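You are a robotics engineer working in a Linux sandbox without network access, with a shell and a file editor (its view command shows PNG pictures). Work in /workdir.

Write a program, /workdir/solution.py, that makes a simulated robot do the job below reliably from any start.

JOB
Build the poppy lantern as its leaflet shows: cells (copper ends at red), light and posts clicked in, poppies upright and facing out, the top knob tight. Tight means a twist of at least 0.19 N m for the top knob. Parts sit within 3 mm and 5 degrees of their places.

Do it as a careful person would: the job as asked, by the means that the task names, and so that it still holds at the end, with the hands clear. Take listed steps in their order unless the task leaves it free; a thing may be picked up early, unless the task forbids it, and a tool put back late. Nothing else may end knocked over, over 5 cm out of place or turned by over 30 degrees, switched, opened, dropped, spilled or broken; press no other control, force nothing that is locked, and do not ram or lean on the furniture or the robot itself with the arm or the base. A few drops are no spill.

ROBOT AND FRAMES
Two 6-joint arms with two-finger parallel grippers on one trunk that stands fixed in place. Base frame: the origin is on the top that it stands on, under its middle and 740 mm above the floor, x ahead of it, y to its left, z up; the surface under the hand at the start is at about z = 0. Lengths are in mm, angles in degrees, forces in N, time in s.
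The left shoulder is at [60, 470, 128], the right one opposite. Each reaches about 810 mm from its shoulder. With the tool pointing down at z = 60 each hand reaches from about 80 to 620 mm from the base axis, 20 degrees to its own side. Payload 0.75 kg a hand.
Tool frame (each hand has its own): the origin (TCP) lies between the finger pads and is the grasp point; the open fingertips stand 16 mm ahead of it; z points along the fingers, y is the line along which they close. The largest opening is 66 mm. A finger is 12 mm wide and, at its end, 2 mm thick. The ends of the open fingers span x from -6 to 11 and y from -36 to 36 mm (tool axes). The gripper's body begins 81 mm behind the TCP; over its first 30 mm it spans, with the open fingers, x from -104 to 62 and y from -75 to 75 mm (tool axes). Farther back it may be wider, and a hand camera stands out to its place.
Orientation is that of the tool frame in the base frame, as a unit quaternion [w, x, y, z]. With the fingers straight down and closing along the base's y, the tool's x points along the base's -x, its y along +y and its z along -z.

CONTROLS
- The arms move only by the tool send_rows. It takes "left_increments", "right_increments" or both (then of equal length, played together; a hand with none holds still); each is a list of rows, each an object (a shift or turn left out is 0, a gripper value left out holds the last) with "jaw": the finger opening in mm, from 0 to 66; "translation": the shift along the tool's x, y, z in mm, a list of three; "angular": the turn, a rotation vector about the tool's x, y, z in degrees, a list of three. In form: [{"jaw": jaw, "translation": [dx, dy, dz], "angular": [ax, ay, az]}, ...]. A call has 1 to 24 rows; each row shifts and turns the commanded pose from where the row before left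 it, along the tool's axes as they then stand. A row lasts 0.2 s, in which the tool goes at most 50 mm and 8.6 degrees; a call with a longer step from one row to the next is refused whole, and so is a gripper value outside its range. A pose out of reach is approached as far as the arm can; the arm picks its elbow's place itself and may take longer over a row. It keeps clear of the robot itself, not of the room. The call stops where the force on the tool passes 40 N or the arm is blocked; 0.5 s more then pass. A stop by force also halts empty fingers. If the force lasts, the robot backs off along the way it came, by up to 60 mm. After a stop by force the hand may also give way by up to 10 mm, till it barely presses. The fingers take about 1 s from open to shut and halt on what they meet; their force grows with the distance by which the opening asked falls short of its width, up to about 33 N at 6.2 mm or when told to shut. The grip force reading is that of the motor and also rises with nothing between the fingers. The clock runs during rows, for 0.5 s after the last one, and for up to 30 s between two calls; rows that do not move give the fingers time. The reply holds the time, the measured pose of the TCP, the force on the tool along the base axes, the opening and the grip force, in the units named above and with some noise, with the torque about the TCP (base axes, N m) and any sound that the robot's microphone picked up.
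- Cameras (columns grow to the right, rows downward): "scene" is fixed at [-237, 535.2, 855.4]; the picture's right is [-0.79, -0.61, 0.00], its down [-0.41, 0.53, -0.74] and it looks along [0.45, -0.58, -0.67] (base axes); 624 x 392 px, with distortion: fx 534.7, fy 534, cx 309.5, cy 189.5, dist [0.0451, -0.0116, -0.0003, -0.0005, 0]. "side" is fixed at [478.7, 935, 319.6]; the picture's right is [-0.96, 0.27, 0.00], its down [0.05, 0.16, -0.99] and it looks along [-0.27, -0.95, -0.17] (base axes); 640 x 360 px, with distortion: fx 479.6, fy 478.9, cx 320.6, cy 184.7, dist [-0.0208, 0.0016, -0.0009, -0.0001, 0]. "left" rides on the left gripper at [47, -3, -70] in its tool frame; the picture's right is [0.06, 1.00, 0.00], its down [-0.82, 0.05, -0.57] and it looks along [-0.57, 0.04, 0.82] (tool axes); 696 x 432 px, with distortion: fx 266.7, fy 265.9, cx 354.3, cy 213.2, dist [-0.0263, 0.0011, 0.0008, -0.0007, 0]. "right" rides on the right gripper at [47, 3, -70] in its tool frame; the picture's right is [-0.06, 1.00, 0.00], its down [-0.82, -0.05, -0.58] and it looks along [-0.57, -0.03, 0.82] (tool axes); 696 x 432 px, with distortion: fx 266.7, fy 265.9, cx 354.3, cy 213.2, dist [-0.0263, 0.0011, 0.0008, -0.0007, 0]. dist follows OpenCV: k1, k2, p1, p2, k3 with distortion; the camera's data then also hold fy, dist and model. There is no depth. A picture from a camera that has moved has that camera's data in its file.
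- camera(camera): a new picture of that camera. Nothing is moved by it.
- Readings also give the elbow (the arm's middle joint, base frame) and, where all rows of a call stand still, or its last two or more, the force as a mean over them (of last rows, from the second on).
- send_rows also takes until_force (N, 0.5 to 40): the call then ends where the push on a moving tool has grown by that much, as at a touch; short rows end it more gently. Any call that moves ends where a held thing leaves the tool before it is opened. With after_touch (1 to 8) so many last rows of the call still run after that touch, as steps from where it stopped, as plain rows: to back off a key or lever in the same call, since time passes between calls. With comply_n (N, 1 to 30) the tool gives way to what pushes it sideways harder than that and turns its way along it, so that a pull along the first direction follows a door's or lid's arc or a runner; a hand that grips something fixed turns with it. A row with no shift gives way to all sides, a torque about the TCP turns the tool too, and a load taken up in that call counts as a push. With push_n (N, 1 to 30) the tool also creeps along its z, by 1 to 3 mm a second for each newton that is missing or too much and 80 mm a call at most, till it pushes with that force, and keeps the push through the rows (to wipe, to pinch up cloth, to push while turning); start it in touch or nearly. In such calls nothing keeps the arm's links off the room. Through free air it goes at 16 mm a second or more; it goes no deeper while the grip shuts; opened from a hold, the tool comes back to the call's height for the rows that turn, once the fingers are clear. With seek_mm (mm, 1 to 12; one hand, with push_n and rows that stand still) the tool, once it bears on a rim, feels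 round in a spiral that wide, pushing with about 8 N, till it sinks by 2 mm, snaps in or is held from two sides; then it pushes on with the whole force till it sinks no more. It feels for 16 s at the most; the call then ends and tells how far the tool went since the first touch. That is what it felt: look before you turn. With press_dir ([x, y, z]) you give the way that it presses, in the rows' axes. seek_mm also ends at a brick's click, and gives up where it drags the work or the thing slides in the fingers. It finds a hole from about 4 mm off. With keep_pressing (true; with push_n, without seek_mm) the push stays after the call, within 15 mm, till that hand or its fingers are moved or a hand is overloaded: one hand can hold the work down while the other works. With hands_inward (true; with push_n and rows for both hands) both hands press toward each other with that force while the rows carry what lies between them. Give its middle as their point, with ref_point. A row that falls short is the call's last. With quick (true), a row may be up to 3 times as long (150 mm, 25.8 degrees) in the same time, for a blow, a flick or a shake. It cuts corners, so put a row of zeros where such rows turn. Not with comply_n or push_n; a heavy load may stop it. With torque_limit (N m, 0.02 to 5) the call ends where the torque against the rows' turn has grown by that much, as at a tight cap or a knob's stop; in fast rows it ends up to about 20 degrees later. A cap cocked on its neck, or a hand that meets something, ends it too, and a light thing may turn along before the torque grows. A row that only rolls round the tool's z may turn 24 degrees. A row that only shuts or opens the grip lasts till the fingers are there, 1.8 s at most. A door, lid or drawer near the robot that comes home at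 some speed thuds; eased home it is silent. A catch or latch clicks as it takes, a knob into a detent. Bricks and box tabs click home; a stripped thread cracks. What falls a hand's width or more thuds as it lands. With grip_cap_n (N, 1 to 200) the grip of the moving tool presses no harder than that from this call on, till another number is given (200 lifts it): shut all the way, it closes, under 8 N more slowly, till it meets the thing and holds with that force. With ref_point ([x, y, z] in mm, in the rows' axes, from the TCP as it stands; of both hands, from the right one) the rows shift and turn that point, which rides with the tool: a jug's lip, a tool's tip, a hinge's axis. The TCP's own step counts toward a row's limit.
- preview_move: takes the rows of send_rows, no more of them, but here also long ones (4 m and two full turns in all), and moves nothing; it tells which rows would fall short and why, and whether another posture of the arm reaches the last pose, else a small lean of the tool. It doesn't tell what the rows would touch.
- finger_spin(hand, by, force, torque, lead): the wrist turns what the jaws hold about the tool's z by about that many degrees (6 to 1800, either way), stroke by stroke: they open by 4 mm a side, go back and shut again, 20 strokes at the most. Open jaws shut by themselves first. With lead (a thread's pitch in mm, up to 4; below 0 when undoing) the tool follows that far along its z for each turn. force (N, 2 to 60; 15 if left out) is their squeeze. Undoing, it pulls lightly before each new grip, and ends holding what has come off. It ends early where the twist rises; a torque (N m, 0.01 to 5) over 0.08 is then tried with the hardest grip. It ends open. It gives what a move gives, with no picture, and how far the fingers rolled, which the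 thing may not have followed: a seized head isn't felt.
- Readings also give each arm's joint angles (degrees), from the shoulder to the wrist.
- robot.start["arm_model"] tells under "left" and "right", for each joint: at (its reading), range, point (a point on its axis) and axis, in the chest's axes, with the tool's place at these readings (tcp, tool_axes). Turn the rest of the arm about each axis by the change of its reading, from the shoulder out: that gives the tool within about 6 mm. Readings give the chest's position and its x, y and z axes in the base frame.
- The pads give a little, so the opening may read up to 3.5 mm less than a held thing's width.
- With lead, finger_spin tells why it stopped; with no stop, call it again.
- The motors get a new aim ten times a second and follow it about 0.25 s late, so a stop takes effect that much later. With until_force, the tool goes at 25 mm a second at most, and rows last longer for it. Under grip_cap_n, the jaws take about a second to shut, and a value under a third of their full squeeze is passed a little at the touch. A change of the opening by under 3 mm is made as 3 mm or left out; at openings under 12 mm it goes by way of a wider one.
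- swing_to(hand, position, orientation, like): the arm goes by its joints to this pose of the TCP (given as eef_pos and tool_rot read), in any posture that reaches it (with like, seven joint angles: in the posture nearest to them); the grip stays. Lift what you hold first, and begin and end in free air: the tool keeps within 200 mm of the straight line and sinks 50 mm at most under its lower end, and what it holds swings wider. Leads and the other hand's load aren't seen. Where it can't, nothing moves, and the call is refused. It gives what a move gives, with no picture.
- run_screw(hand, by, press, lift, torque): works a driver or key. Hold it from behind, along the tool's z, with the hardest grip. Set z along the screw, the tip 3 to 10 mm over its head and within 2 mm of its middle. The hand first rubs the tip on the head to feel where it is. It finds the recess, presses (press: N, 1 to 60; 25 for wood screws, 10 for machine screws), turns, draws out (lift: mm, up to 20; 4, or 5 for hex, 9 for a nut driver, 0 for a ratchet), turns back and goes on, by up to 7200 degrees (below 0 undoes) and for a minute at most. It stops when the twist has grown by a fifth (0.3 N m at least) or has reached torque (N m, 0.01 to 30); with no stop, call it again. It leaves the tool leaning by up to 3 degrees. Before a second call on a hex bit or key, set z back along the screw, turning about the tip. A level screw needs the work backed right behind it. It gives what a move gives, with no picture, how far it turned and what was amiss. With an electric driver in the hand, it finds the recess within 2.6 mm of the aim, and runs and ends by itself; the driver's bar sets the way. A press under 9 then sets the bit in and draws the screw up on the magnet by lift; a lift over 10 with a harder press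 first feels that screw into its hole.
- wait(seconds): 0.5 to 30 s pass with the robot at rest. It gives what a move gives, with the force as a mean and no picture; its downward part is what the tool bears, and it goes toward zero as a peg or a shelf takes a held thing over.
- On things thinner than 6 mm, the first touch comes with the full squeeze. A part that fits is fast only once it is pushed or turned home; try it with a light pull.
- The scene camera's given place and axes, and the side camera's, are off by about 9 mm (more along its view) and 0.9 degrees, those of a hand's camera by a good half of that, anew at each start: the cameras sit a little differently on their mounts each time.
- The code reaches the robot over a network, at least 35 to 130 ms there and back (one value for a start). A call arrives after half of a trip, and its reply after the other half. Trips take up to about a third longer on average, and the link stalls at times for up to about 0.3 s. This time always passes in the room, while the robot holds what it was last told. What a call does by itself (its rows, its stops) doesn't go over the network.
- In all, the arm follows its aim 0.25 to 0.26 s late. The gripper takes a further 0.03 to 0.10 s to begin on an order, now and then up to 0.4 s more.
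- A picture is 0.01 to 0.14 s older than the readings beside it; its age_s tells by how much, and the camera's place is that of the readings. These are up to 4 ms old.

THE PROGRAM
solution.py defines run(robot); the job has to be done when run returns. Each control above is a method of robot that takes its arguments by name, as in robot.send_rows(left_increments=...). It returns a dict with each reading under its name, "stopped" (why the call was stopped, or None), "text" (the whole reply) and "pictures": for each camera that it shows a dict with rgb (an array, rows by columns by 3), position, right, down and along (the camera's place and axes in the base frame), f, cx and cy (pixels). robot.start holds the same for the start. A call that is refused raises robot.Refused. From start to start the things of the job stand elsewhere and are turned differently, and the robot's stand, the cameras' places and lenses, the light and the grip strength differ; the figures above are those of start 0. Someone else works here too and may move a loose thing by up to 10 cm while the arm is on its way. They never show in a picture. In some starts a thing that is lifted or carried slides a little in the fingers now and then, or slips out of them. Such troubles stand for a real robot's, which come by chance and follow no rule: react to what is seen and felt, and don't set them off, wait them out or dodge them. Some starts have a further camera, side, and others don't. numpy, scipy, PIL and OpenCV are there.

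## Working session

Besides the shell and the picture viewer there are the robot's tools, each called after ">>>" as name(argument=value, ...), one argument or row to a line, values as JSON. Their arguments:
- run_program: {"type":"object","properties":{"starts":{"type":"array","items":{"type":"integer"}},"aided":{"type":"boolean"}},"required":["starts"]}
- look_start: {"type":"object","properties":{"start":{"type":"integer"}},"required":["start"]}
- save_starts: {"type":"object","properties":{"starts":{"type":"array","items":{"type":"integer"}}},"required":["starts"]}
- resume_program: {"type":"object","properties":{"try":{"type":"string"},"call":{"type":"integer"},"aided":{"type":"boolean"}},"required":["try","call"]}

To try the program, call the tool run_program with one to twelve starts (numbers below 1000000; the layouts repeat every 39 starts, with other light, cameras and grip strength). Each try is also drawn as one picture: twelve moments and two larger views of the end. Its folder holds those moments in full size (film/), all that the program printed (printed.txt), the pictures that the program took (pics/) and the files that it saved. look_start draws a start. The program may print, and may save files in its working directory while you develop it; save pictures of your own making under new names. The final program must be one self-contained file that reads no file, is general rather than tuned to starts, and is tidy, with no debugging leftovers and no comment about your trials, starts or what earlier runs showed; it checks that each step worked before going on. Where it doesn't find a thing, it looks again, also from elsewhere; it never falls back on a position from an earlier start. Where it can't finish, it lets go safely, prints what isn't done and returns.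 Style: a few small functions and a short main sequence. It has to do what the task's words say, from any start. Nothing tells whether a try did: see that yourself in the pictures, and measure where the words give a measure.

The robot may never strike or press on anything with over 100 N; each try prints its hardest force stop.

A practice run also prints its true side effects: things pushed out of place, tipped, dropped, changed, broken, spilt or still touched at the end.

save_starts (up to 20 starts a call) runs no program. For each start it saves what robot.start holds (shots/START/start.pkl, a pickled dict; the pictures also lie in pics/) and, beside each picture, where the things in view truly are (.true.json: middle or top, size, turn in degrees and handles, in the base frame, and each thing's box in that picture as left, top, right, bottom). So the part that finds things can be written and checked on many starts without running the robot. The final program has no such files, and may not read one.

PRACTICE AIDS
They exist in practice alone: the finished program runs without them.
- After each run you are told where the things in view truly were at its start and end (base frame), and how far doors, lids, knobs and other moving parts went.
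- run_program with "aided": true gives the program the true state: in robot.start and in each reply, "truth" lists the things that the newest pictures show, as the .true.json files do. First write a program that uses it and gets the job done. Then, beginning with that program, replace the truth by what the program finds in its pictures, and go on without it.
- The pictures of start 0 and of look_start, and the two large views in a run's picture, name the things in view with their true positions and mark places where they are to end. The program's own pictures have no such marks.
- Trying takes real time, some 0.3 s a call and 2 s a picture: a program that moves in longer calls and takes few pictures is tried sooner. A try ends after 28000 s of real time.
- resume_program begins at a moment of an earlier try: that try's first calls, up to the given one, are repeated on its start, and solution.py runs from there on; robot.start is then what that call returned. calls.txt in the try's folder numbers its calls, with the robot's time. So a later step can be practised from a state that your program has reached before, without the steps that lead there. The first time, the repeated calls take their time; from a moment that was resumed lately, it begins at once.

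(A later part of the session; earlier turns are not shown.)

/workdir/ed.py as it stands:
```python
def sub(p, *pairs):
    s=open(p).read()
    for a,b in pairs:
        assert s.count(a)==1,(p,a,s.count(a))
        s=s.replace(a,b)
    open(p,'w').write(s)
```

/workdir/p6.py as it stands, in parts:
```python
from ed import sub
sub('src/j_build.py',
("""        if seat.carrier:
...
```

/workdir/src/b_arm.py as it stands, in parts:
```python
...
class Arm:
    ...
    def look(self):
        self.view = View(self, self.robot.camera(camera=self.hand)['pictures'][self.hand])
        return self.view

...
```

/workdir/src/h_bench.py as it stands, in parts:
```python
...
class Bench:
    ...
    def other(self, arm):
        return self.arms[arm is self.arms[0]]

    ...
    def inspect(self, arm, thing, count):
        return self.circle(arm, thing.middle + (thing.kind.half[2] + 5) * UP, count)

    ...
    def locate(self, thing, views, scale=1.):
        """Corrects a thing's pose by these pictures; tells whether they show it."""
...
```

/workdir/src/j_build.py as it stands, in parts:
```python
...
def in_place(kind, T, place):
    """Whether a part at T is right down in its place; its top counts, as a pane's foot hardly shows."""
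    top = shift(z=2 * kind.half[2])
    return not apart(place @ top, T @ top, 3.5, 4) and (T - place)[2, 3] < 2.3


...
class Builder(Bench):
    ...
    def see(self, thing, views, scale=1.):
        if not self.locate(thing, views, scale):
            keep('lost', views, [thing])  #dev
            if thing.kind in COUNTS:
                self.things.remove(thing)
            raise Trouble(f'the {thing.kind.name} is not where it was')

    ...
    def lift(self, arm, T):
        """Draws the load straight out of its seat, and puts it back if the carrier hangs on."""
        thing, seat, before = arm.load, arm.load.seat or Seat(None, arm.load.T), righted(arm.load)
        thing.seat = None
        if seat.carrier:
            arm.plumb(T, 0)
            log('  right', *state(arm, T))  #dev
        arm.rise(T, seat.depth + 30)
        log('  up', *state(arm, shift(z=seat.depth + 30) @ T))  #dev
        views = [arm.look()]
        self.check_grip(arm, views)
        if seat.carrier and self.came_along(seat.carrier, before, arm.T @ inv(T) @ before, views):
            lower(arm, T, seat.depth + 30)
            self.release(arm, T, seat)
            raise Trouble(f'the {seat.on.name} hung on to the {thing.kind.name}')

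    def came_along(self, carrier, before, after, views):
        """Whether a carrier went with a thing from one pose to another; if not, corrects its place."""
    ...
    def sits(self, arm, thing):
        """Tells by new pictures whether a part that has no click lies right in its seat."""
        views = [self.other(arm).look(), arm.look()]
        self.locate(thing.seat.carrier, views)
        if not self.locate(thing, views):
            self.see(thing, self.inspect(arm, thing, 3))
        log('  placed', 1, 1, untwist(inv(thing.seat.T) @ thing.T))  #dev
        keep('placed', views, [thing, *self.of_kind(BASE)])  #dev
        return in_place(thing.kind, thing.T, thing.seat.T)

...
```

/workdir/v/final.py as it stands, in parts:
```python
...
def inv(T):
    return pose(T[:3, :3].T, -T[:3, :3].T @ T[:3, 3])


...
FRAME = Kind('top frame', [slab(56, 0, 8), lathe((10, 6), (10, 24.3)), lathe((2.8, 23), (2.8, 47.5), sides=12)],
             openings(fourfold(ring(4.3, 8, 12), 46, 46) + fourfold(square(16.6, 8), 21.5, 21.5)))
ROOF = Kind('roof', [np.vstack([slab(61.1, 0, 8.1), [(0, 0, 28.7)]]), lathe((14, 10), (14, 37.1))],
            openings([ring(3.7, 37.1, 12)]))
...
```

View /workdir/v/a.png

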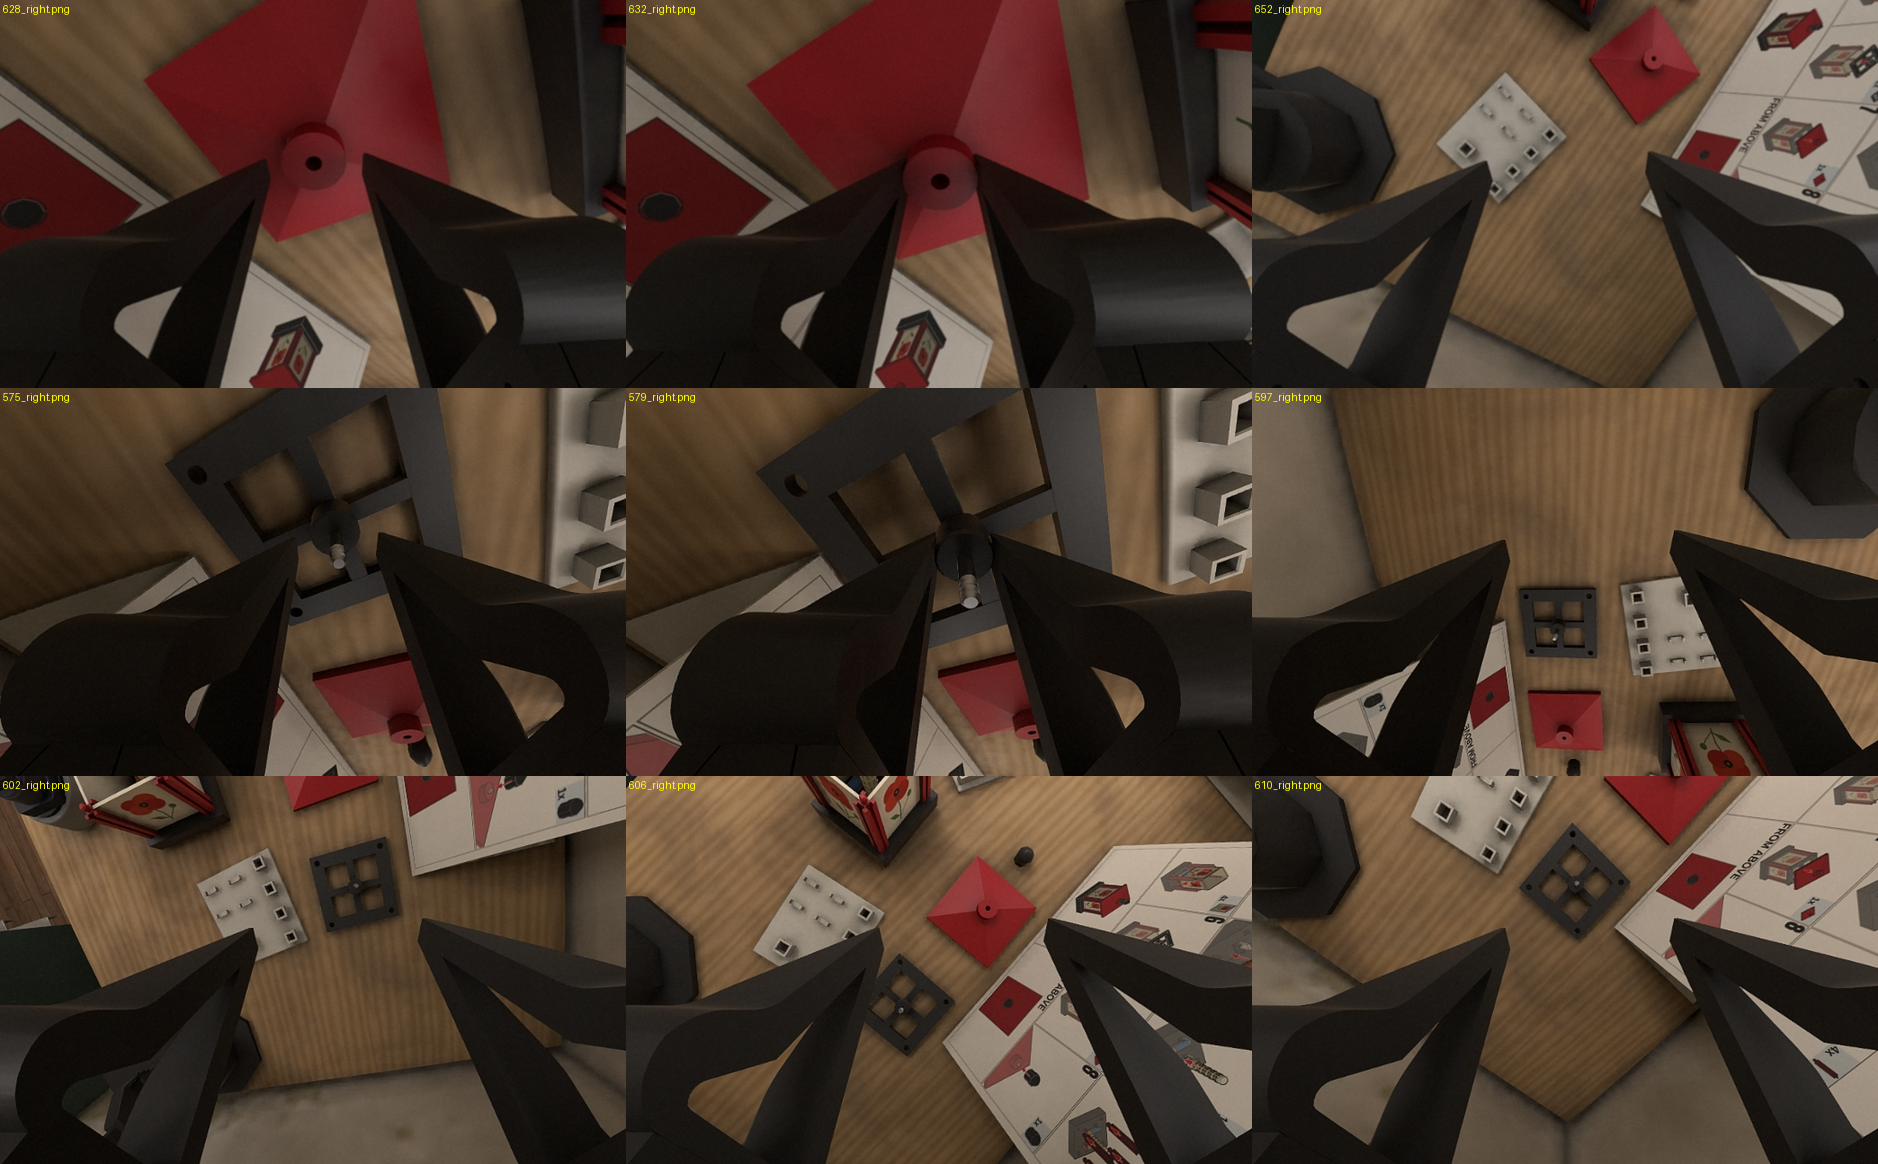

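```bash
cd /workdir; cat > /tmp/e.py <<'P'
from ed import sub
sub('src/j_build.py',
('''        """Tells by new pictures whether a part that has no click lies right in its seat."""
        views = [self.other(arm).look(), arm.look()]
        self.locate(thing.seat.carrier, views)
        if not self.locate(thing, views):
            self.see(thing, self.inspect(arm, thing, 3))
''', '''        """Tells by new pictures, in doubt by more of them, whether a part that has no click lies right in its seat."""
        views = [self.other(arm).look(), arm.look()]
        self.locate(thing.seat.carrier, views)
        if not (self.locate(thing, views) and in_place(thing.kind, thing.T, thing.seat.T)):
            views += self.inspect(arm, thing, 3)
            self.locate(thing.seat.carrier, views)
            self.see(thing, views)
'''),
("""        if seat.carrier and self.came_along(seat.carrier, before, arm.T @ inv(T) @ before, views):
""", """        shows = seat.carrier and thing.kind not in (FRAME, ROOF)  # these two hide what is under them
        if shows and self.came_along(seat.carrier, before, arm.T @ inv(T) @ before, views):
"""))
P
python /tmp/e.py; cat src/f_find.py
```

```text
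# ---------------------------------------------------------------- finding things

def span(low, high, count):
    return np.linspace(low, high, count)


def fence(half_x, half_y, z, count=5):
    points = block(span(-half_x, half_x, count), span(-half_y, half_y, count), (z,))
    return points[(np.abs(points[:, :2]) == (half_x, half_y)).any(1)]


class Look:
    """How a thing at rest shows: (colour, weight, points) about its place on the table.

    period is the turn after which it looks the same; rests are the poses it may have about that place;
    spread is how far it may be from one of them.
    """

    def __init__(self, kind, probes, period, spread, rests=(np.eye(4),)):
        self.kind, self.probes, self.period, self.spread, self.rests = kind, probes, period, spread, rests


FLAT = 3, 3, .5, .3, .3, 4
LOOKS = {look.kind: look for look in [
    Look(BASE, [('dark', .8, block(span(-54, 54, 6), span(-54, 54, 6), (26,))), ('dark', -.8, fence(73, 73, 26)),
                ('red', .4, block((27.7,), (-29, -23, 23, 29), (36,)))], 360, FLAT),
    Look(FRAME, [('dark', 1, np.vstack([fence(47, 47, 6), ring(26, 6, 4)])), ('dark', -.6, square(23, 6)),
                 ('dark', -.6, fence(66, 66, 6))], 90, FLAT),
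    Look(ROOF, [('red', 1, block(span(-54, 54, 5), span(-54, 54, 5), (6,))), ('red', -1, fence(69, 69, 6))], 90, FLAT),
    Look(KNOB, [('dark', .6, ring(7, 16, 8)), ('dark', .4, ring(2, 26, 4)), ('dark', -1, ring(22, 16, 12))], 1,
         (3, 3, .5, .3, .3, 10), [turn('z', a) for a in (0, 15, 30)]),
    Look(CELL, [('blue', .6, block(span(-20, 4, 5), (-3, 3), (10,))), ('copper', .5, block((13, 20), (-3, 3), (10,))),
                ('blue', -.6, block((-16, 0), (-14, 14), (10,)))], 360, (3, 3, 3, .01, 6, 4),
         [shift(z=7), shift(z=14)]),
    Look(STICK, [('yellow', 1.5, block(span(-18, 18, 6), (-4, 4), (16,))),
                 ('pale', .4, block(span(-24, 24, 7), (0,), (10,))),
                 ('yellow', -1, np.vstack([block((-33, 33), (0,), (16,)), block((-10, 10), (-16, 16), (16,))]))],
         180, (3, 3, 3, 4, 5, 12), [shift(z=z) @ turn('y', lie) @ turn('z', a) @ shift(z=-35)
                                    for z in (10, 15) for lie in (-91, 91) for a in (0, 22, 45, 67)]),
    Look(POST, [('red', 1, block(span(-52, 38, 9), (-3, 3), (12,))),
                ('red', -1, block(span(-40, 40, 5), (-17, 17), (12,)))],
         180, (5, 3, 5, 2, 2, 2), [shift(z=7.5) @ turn('y', lie) @ shift(z=-47) for lie in (-90, 90)]),
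    Look(STAND, [('pale', 1, block(span(-102, -22, 4), span(-66, 66, 5), (6,))),
                 ('pale', -1, fence(74, 84, 6) - (45, 0, 0)), ('red', .3, block((0,), POST_SOCKETS, (60,)))],
         360, FLAT),
    Look(RACK, [('pale', .3, fence(64, 45, 6)), ('pale', 1, block(RACK_SLOTS, (-34, 0, 34), (95,))),
                ('wood', -1, fence(60, 42, 6)), ('pale', -.5, fence(85, 62, 6)),
                ('pale', -.7, block((-72, -36, 0, 36, 72), (-34, 34), (95,)))], 180, FLAT),
    Look(LEAFLET, [('pale', 1, block((9,), span(-204, 204, 15), (6,))),
                   ('pale', -1, block((-8,), span(-190, 190, 9), (6,))),
                   ('pale', -.3, block((6,), (-220, 220), (6,)))], 360, (3, 5, 1, .3, 1, 2), [turn('y', 25)])]}


class Chart:
    """The colours that some pictures agree on, over a part of the table."""
    CELL, RIM = 3, 75

    def __init__(self, views, low, high):
        self.views, self.layers = views, {}
        axes = [np.arange(a - self.CELL * self.RIM, b + self.CELL * self.RIM, self.CELL) for a, b in zip(low, high)]
        self.grid = np.dstack(np.meshgrid(*axes, 0., indexing='ij'))
        self.places = self.grid[self.RIM:-self.RIM, self.RIM:-self.RIM]

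    def layer(self, colour, z):
        if z not in self.layers:
            points, total = self.grid + (0, 0, z), 0
            for view in self.views:
                near = 9e4 / ((points - view.T[:3, 3]) ** 2).sum(2, keepdims=True)
                total = total + view.colours_at(points) * np.minimum(near, 2).astype(np.float32)
            self.layers[z] = np.moveaxis(total[..., :-1] / (total[..., -1:] + .02), 2, 0).copy()
        return self.layers[z][COLOURS.index(colour)]

    def places_like(self, look, count):
        """The best matching places for a look, as (score, pose on the table)."""
        rows, columns = self.places.shape[:2]
        best, yaws = np.full((rows, columns), -9, np.float32), np.zeros((rows, columns))
        for yaw in range(0, look.period, 4):
            score = np.zeros_like(best)
            for colour, weight, points in look.probes:
                cells = (apply(turn('z', yaw), points)[:, :2] / self.CELL).round().astype(int) + self.RIM
                score += weight / len(points) * sum(self.layer(colour, z)[i:i + rows, j:j + columns]
                                                    for (i, j), z in zip(cells, points[:, 2]))
            yaws[score > best] = yaw
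            best = np.maximum(best, score)
        peaks = np.argwhere(best == ndimage.maximum_filter(best, 9))
        peaks = sorted(map(tuple, peaks), key=lambda at: -best[at])[:count]
        return [(best[at], shift(*self.places[at]) @ turn('z', yaws[at])) for at in peaks]


def table_tone(views):
    """The colour of the table in these pictures: the commonest one on it."""
    points = block(span(80, 440, 40), span(-450, 200, 60), (0,))
    tones = []
    for view in views:
        uv, inside = view.pixels(apply(inv(view.T), points))
        tones.append(sample(view.tones(), uv[None])[0, inside & view.clear(points, ())])
    tones = np.vstack(tones)
    hue = tones[:, ::2] - tones[:, 1:2]
    warm = hue[:, 0] - hue[:, 1] > .2
    return np.median(tones[warm & (norm(hue - np.median(hue[warm], 0), axis=1) < .08)], 0)


def best_views(kind, T, views, things, count=4):
    """The pictures that show most of a shape."""
    return sorted(views, key=lambda view: -view.outline(kind, T, things)[2].sum())[:count]


def best_fit(kind, guesses, spread, views, things=(), shaken=0, **options):
    """The best fit from these guesses, each also shaken a few times by its spread."""
    rng, ways = np.random.default_rng(0), motions(spread)
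    guesses = [*guesses] + [T @ twist(rng.normal(0, .6, len(ways)) @ ways) for T in guesses for _ in range(shaken)]
    return max((Fit(kind, T, spread, views, things, **options) for T in guesses),
               key=lambda fit: fit.merit)


def wide_fit(kind, guesses, spread, views, things, reach, **options):
    """The best fit from the few of many guesses that look best at a first glance."""
    rough = [Fit(kind, T, spread, views, things, (reach,), **options) for T in guesses]
    return best_fit(kind, [fit.T for fit in sorted(rough, key=lambda fit: -fit.merit)[:10]], spread, views, things,
                    shaken=1, **options)


def find(kind, chart, things, count=1, riders=()):
    """Up to count things of this kind in the chart's pictures, apart from those known; riders may stand on them."""
    look, found = LOOKS[kind], []
    for match, place in chart.places_like(look, count + 2):
        if match > .5:
            guesses = [place @ rest for rest in look.rests]
            blockers = things + [Thing(rider, place @ T) for rider, T in riders]
            views = best_views(kind, guesses[0], chart.views, blockers)
            fit = best_fit(kind, guesses, look.spread, views, blockers, shaken=8 // len(guesses))
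            found += [(match + fit.score, Thing(kind, fit.T))] * int(fit.score > .46)
            log('  find', kind.name, match, fit.score, fit.T[:3, 3]) if kind not in (LEAFLET,) else 0  #dev
    chosen = []
    for merit, thing in sorted(found, key=lambda pair: -pair[0]):
        if merit > 1.05 and all(norm(thing.middle - t.middle) > 12 for t in things + chosen if t.kind is kind):
            chosen.append(thing)
    return chosen[:count]


def tint(view, colour, points, things):
    """How much of a colour a picture shows at these points, and how many of them it shows."""
    return view.colours_at(points[None])[0, view.clear(points, things)].sum(0)[[COLOURS.index(colour), -1]]


COPPER = block((13, 17, 21), (0,), (0,))
POPPY = block((0,), span(-14, 14, 5), span(50, 70, 5))


def facing(thing, views, things):
    """Above 0 where a cell's copper end, a pane's poppy or a flat of the stick's foot shows at +x, else below 0."""
    if thing.kind is STICK:
        flat, corner = (Fit(FOOT, thing.T @ turn('z', spin), (.3, .3, .3, .1, .1, 4), views,
                            things + [Thing(SHAFT, thing.T)], (2.5, 2), .1) for spin in (0, 45))
        return flat.merit - corner.merit
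    sums = np.full((2, 2), (0, 1.))
    for view, (side, half) in itertools.product(views, enumerate(QUARTERS[::2])):
        if thing.kind is PANE:
            toward = apply(inv(thing.T @ half), view.T[:3, 3]) - POPPY.mean(0)
            sums[side] += tint(view, 'red', apply(thing.T, POPPY), things) * max(0, toward[0] / norm(toward) - .15)
        elif thing.kind is CELL:
            sums[side] += tint(view, 'copper', apply(thing.T @ half, COPPER), things)
    front, back = (sums[:, 0] + .3) / sums[:, 1]
    return front - back


def table_edge(chart):
    """The y at which the table ends on the right."""
    x, y = chart.grid[:, 0, 0], chart.grid[0, :, 1]
    wood = chart.layer('wood', 0)[(x > 200) & (x < 480)].mean(0)
    return y[np.argmin(np.cumsum(wood[y < -450] - .25))]
```

```bash
cd /workdir; ls
```

```text
build.sh
dev.py
dev_old.py
dims.py
dry.py
ed.py
final.py
final_v1.py
final_v2.py
final_v3.py
fit.py
geo.py
kin.py
lay.py
mont.py
p1.py
p2.py
p3.py
p4.py
p5.py
p6.py
pics
plot.py
pr.sh
res.sh
runs
shots
show.py
solution.py
src
src_bak019
src_bak024
src_bak025
src_bak031
src_bak035
src_bak036
src_bak041
src_bak043
src_bak050
src_bak054
start0
sv.py
t1.py
t10.py
t11.py
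t12.py
t13.py
t14.py
t15.py
t16.py
t17.py
t18.py
t19.py
t2.py
t20.py
t21.py
t22.py
t23.py
t24.py
t25.py
t26.py
t27.py
t28.py
t28o.py
t29.py
t3.py
t30.py
t31.py
t32.py
t33.py
t34.py
t35.py
t36.py
t37.py
t38.py
t39.py
t4.py
t40.py
t41.py
t42.py
t43.py
t44.py
t45.py
t46.py
t47.py
t48.py
t49.py
t5.py
t50.py
t51.py
t52.py
t53.py
t54.py
t55.py
t56.py
t57.py
t58.py
t59.py
t6.py
t60.py
t61.py
t62.py
t63.py
t64.py
t65.py
t66.py
t67.py
t68.py
t69.py
t7.py
t70.py
t71.py
t72.py
t73.py
t74.py
t75.py
t76.py
t77.py
t78.py
t79.py
t8.py
t80.py
t81.py
t82.py
t83.py
t9.py
t90.py
t91.py
t92.py
t93.py
t94.py
tl.py
v
xarm.py
xrun.py
zs.sh
```

```bash
cd /workdir; python final.py /workdir/cand_v4.py; python -c "import cand_v4"; diff final_v3.py cand_v4.py; wc -l cand_v4.py; cmp solution.py final_v3.py && echo same
```

```text
1852 lines; long: []
never read: ['_', '__init__', 'run']
dev words: []
1600c1600,1601
<         if seat.carrier and self.came_along(seat.carrier, before, arm.T @ inv(T) @ before, views):
---
>         shows = seat.carrier and thing.kind not in (FRAME, ROOF)  # these two hide what is under them
>         if shows and self.came_along(seat.carrier, before, arm.T @ inv(T) @ before, views):
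1742c1743
<         """Tells by new pictures whether a part that has no click lies right in its seat."""
---
>         """Tells by new pictures, in doubt by more of them, whether a part that has no click lies right in its seat."""
1745,1746c1746,1749
<         if not self.locate(thing, views):
<             self.see(thing, self.inspect(arm, thing, 3))
---
>         if not (self.locate(thing, views) and in_place(thing.kind, thing.T, thing.seat.T)):
>             views += self.inspect(arm, thing, 3)
>             self.locate(thing.seat.carrier, views)
>             self.see(thing, views)
1852 cand_v4.py
same
```

```bash
cd /workdir; sed -n 1545,1852p cand_v4.py
```

```text
                arm.roll(-2)
                return
        arm.jaw(PARTS[KNOB].opening)
        arm.roll(-270)
        shut(arm, KNOB)
    raise Trouble('the knob does not get tight')


class Builder(Bench):
    """Takes parts to their seats."""
    tight = askew = False

    def see(self, thing, views, scale=1.):
        if not self.locate(thing, views, scale):
            if thing.kind in COUNTS:
                self.things.remove(thing)
            raise Trouble(f'the {thing.kind.name} is not where it was')

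    def approach(self, arm, thing, G, opening):
        """Brings the fingers over a thing; returns the tool's pose for the grasp G, or None to plan anew."""
        part, before = PARTS[thing.kind], thing.T
        G = inv(topside(thing)) @ G
        arm.jaw(opening)
        if not self.go(arm, shift(z=HOVER) @ thing.T @ topside(thing) @ G, HOVER):
            return None
        views = [arm.look()]
        if thing.seat and thing.seat.carrier:
            self.locate(thing.seat.carrier, views)
        self.see(thing, views)
        thing.orient(facing(thing, views, self.besides(thing)))
        if apart(before, thing.T, 12, 25 if thing.kind is STICK else 15):
            return None
        arm.settle(shift(z=part.dip) @ thing.T @ topside(thing) @ G, FINGERTIP, .8)
        self.see(thing, views + [arm.look()], .5)
        return thing.T @ topside(thing) @ G

    def pick(self, arm, thing, G):
        T = self.approach(arm, thing, G, PARTS[thing.kind].opening)
        if T is not None:
            arm.plumb(T, 0, 5)
            shut(arm, thing.kind)
            self.things.remove(thing)
            centred = T @ twist(untwist(inv(T) @ arm.T) * (1, 0, 1, 0, 1, 0))
            arm.load, thing.grip = thing, inv(centred) @ thing.T
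            self.lift(arm, righted(thing) @ inv(thing.T) @ T)

    def lift(self, arm, T):
        """Draws the load straight out of its seat, and puts it back if the carrier hangs on."""
        thing, seat, before = arm.load, arm.load.seat or Seat(None, arm.load.T), righted(arm.load)
        thing.seat = None
        if seat.carrier:
            arm.plumb(T, 0)
        arm.rise(T, seat.depth + 30)
        views = [arm.look()]
        self.check_grip(arm, views)
        shows = seat.carrier and thing.kind not in (FRAME, ROOF)  # these two hide what is under them
        if shows and self.came_along(seat.carrier, before, arm.T @ inv(T) @ before, views):
            lower(arm, T, seat.depth + 30)
            self.release(arm, T, seat)
            raise Trouble(f'the {seat.on.name} hung on to the {thing.kind.name}')

    def came_along(self, carrier, before, after, views):
        """Whether a carrier went with a thing from one pose to another; if not, corrects its place."""
        shape, hanging = self.shape(carrier), [after @ tilt @ inv(before) for tilt in turns('y', range(-6, 7, 3))]
        along = best_fit(shape, [move @ carrier.T for move in hanging], (3, 3, 3, 1, 2, 2), views, shaken=1)
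        if along.score > max(.56, Fit(shape, carrier.T, FAR, views, self.blockers(carrier)).score):
            return True
        self.locate(carrier, views)
        return False

    def check_grip(self, arm, views):
        """Finds how the load sits in the hand, whose own picture is the last; tells whether it was seen."""
        thing = arm.load
        if not holds(arm, thing.kind):
            raise Trouble(f'the {thing.kind.name} has slipped out')
        fit = fit_grip(thing, views, self.blockers(thing))
        thing.T = views[-1].tool @ thing.grip
        if fit.score > .55:
            thing.T, thing.grip = fit.T, inv(views[-1].tool) @ fit.T
            thing.orient(facing(thing, views, self.blockers(thing)))
        return fit.score > .55

    def watch(self, arm, seat):
        """The other arm's picture of the load and its seat, from where it tells most, if that arm gets near enough."""
        other, load = self.other(arm), arm.load
        subjects = [(load.kind, arm.T @ load.grip, leeway(load), self.blockers(load, other)),
                    (self.shape(seat.carrier), seat.carrier.T, FLAT, self.blockers(seat.carrier, other))]

        def worth(T, q):
            of_load, of_carrier = (other.view.moved(T).worth(*subject) for subject in subjects)
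            return 2 * of_load + of_carrier - travel(q, other.q) / 100

        point = apply(seat.T, (0, 0, seat.depth + 24))
        choice = self.viewpoints(other, point, 50, (190, 330), (40, 80), (10, 35), seat.depth + 30)
        for T, _ in sorted(choice, key=lambda c: -worth(*c))[:4]:
            if self.reach(other, T):
                return [other.peek()]
        return []

    def sight(self, arm, seat):
        """Measures the seat's carrier and the load in the same pictures; tells whether the load was seen."""
        carrier, thing = seat.carrier, arm.load
        views = self.watch(arm, seat) + [arm.look()]
        self.see(carrier, views)
        shape, blockers = self.shape(carrier), self.blockers(carrier)
        anchored = [view.anchor(shape, carrier.T, blockers) for view in views]
        if anchored[-1] or len(views) == 1:
            return self.check_grip(arm, views)
        # The load hides the carrier from its own hand's camera; only the other one shows both.
        seen = self.check_grip(arm, views[-1:])
        fit = best_fit(thing.kind, [thing.T], (2, 2, 2, .6, .6, .6), views[:1], self.blockers(thing), 8, slack=.3)
        thing.T = fit.T if fit.score > .55 else thing.T
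        return seen and fit.score > .55

    def roof_pose(self, arm):
        """Where the roof, which may be raised, is in the hand's own picture."""
        roof, = self.of_kind(ROOF)
        guesses = [shift(z=z) @ roof.T for z in (0, 3, 6, 9)]
        fit = best_fit(ROOF, guesses, (2, 2, 2, 1, 1, 1), [arm.look()], shaken=2, slack=.01)
        return fit.T

    def caught(self, arm, T):
        """Tells by a light pull whether the held knob has caught its thread: then the roof comes along."""
        low, before = arm.height(T), arm.height(self.roof_pose(arm))
        for z in np.arange(low, low + 16, 2):
            arm.plumb(T, z)
            if arm.height(T) > low + 3:
                break
        if arm.height(self.roof_pose(arm)) - before > (arm.height(T) - low) / 2:
            return False
        lower(arm, T, z)
        return True

    def reseat_top(self, arm, T):
        """Feels the frame, which hangs on the held knob, back onto the posts if it is off; returns the tool's pose."""
        roof, = self.of_kind(ROOF)
        for _ in range(5):
            seen = self.roof_pose(arm)
            if not apart(roof.T, seen, 4, 3):
                break
            T = roof.T @ inv(seen) @ arm.T
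            arm.rise(arm.T, 6)
            arm.settle(shift(z=13) @ T, apply(inv(T), roof.T[:3, 3]), .5)
            lower(arm, T, 13)
            if arm.height(T) > 3.5:
                arm.plumb(T, arm.height(T) - 1.5)
                arm.feel(PARTS[FRAME].press)
        return T

    def set_down(self, arm, seat, twin, planned):
        """Lowers the load onto the table; returns the tool's pose there, or None if the load has slid."""
        self.check_grip(arm, [arm.look()])
        T = seat.T @ twin @ inv(arm.load.grip)
        if apart(planned, T, 12, 6):
            return None
        arm.settle(shift(z=seat.depth) @ T, FINGERTIP, 2)
        lower(arm, T, seat.depth)
        return T

    def insert(self, arm, seat, twin, planned):
        """Tries to put the load into a seat on a carrier; returns the tool's pose there, or None."""
        thing, seen = arm.load, self.sight(arm, seat)
        grip = inv(arm.T) @ thing.T  # with the arm's present error in it
        T = shift(*self.rng.uniform(-.8, .8, 2) * (len(thing.misses) > 1)) @ seat.T @ twin @ inv(grip)
        if not seen and len(thing.misses) < 3 or apart(planned, T, 12, 6):
            return None
        start, copper = seat.depth + 2.5, seat.T[:3, 0] * (1, 1, 0) * (thing.kind is CELL)
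        arm.settle(shift(*copper + start * UP) @ T, apply(grip, (0, 0, thing.kind.bottom)), .4)
        if thing.kind is CELL:
            T, start = hook_cell(arm, T, copper), 10
        seated = push_home(arm, T, start, seat.on is BASE)
        if thing.kind is KNOB and self.caught(arm, T):
            return self.reseat_top(arm, T)
        if thing.kind is not KNOB and seated:
            return T
        arm.rise(T, seat.depth + 25)
        return None

    def release(self, arm, T, seat):
        thing, arm.load = arm.load, None
        thing.grip, thing.T, thing.seat, thing.misses = None, seat.T, seat, []
        thing.hops, thing.front = thing.hops + 1, 0 if thing.kind is STICK else thing.front  # the stick may roll
        self.things.append(thing)
        let_go(arm, T, PARTS[thing.kind].opening)

    def place(self, arm, seat, twin):
        """Tries to put the load into a seat; tells whether it has let go of it there."""
        thing, planned = arm.load, seat.T @ twin @ inv(arm.load.grip)
        if not self.go(arm, shift(z=seat.depth + 25) @ planned, seat.depth + 30):
            return False
        thing.misses.append(seat.T[:3, 3])
        T = (self.insert if seat.carrier else self.set_down)(arm, seat, twin, planned)
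        if T is not None:
            thing.home = seat.on is BASE and thing.kind in FAST
            self.release(arm, T, seat)
        return T is not None

    def sits(self, arm, thing):
        """Tells by new pictures, in doubt by more of them, whether a part that has no click lies right in its seat."""
        views = [self.other(arm).look(), arm.look()]
        self.locate(thing.seat.carrier, views)
        if not (self.locate(thing, views) and in_place(thing.kind, thing.T, thing.seat.T)):
            views += self.inspect(arm, thing, 3)
            self.locate(thing.seat.carrier, views)
            self.see(thing, views)
        return in_place(thing.kind, thing.T, thing.seat.T)

    def advance(self, kind):
        """Moves one part of a kind on: into the lantern, or to a place where it can be grasped better."""
        held = [arm.load for arm in self.arms if arm.load]
        loose = sorted((t for t in self.of_kind(kind) if not t.home), key=lambda t: norm(t.middle - SHOULDER['right']))
        if not held + loose:
            raise Trouble(f'a {kind.name} was not found')
        self.last = thing = min(held + loose, key=lambda t: t is not self.last and t not in held)
        seats = self.empty_seats(kind, (BASE,), thing)
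        arm, G, seat, twin = Planner(self, thing).plan(seats, [t for t in loose if t is not thing and kind is PANE])
        if not held:
            self.pick(arm, thing, G)
        elif self.place(arm, seat, twin) and seat in seats and kind not in FAST and self.sits(arm, thing):
            thing.home, thing.T = True, seat.T

    def top_sits(self, arm):
        """Tells by pictures from all round whether the roof lies right over the base."""
        (base,), (roof,), (knob,) = map(self.of_kind, (BASE, ROOF, KNOB))
        views = self.inspect(arm, knob, 4)
        below, above = (best_fit(t.kind, [t.T], FAR, views, self.besides(t), shaken=8) for t in (base, roof))
        return min(below.score, above.score) > .45 and in_place(ROOF, above.T, below.T @ roof.seat.place)

    def tighten(self):
        """Grasps the knob on its stud along its axis and turns it tight."""
        if self.missing(KNOB):
            return self.advance(KNOB)
        knob, = self.of_kind(KNOB)
        planner = Planner(self, knob)
        options = planner.options(knob.T, 0, [(arm, k) for arm, k in planner.holds if planner.grasps[k][2, 2] < -.99])
        if not options:
            raise Trouble('no grasp takes the knob')
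        (arm, k), (_, twin) = min(options.items(), key=lambda option: option[1][0])
        self.retire(self.other(arm))
        T = self.approach(arm, knob, twin @ planner.grasps[k], OPEN)
        if T is not None:
            arm.settle(T, FINGERTIP, .8)
            shut(arm, KNOB)
            twist_tight(arm)
            let_go(arm, T, OPEN)
            views = [arm.look()]
            self.see(knob.seat.carrier, views)
            self.see(knob, views)
            self.tight = (knob.T - knob.seat.T)[2, 3] < -3
            self.askew = not self.top_sits(arm)

    def back_off(self):
        """Opens the hands that have no load, and lifts both."""
        for arm in self.arms:
            arm.note(self.robot.wait(seconds=1))
            arm.load = arm.load if arm.load and holds(arm, arm.load.kind) else None
            if not arm.load and arm.width < 35:
                arm.jaw(arm.width + 11)
            arm.rise(arm.T, Space(arm, self.things).headroom(hand_balls(arm.width, arm.load)))

    def persist(self, step, done, limit):
        """Repeats a step till it is done; after a setback, first finds out how things stand."""
        unsure, self.setbacks = False, 0
        for _ in range(limit):
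            try:
                if unsure:
                    self.back_off()
                    self.survey()
                    unsure = False
                if done():
                    return
                step()
            except (Trouble, ValueError, self.robot.Refused) as trouble:
                print(f'Setback: {trouble}.')
                unsure, self.setbacks = True, self.setbacks + 1
                if self.setbacks > 9:
                    break
        raise Trouble('too many tries have failed')

    def fit_all(self, kind):
        self.persist(lambda: self.advance(kind), lambda: not self.missing(kind), 8 * COUNTS[kind] + 24)

    def put_away(self):
        """Sets down what a hand still holds."""
        for arm in self.arms:
            if arm.load:
                planner = Planner(self, arm.load)
                self.place(arm, *planner.plan(planner.spots())[2:])


def run(robot):
    builder = Builder(robot)
    try:
        builder.persist(builder.survey, builder.surveyed, 8)
        for kind in COUNTS:
            builder.fit_all(kind)
        builder.persist(builder.tighten, lambda: builder.tight, 16)
    except (Trouble, robot.Refused) as trouble:
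        print(f'Giving up: {trouble}.')
    try:
        builder.back_off()
        builder.persist(builder.put_away, lambda: not any(arm.load for arm in builder.arms), 6)
        builder.park()
    except (Trouble, robot.Refused) as trouble:
        print(f'The hands may not be clear: {trouble}.')
    undone = [f'{builder.missing(kind)} {kind.name} not fitted' for kind in COUNTS if builder.missing(kind)]
    undone += ['knob not tight'] * (not builder.tight) + ['top not right on the posts'] * builder.askew
    print('Not done: ' + ', '.join(undone) + '.' if undone else 'Done: the lantern is built.')
```

```bash
cd /workdir; cp cand_v4.py solution.py; mv cand_v4.py final_v4.py; python -c "import solution"; free -m
```

```text
               total        used        free      shared  buff/cache   available
Mem:            3984         411        3384          13         462        3573
Swap:              0           0           0
```

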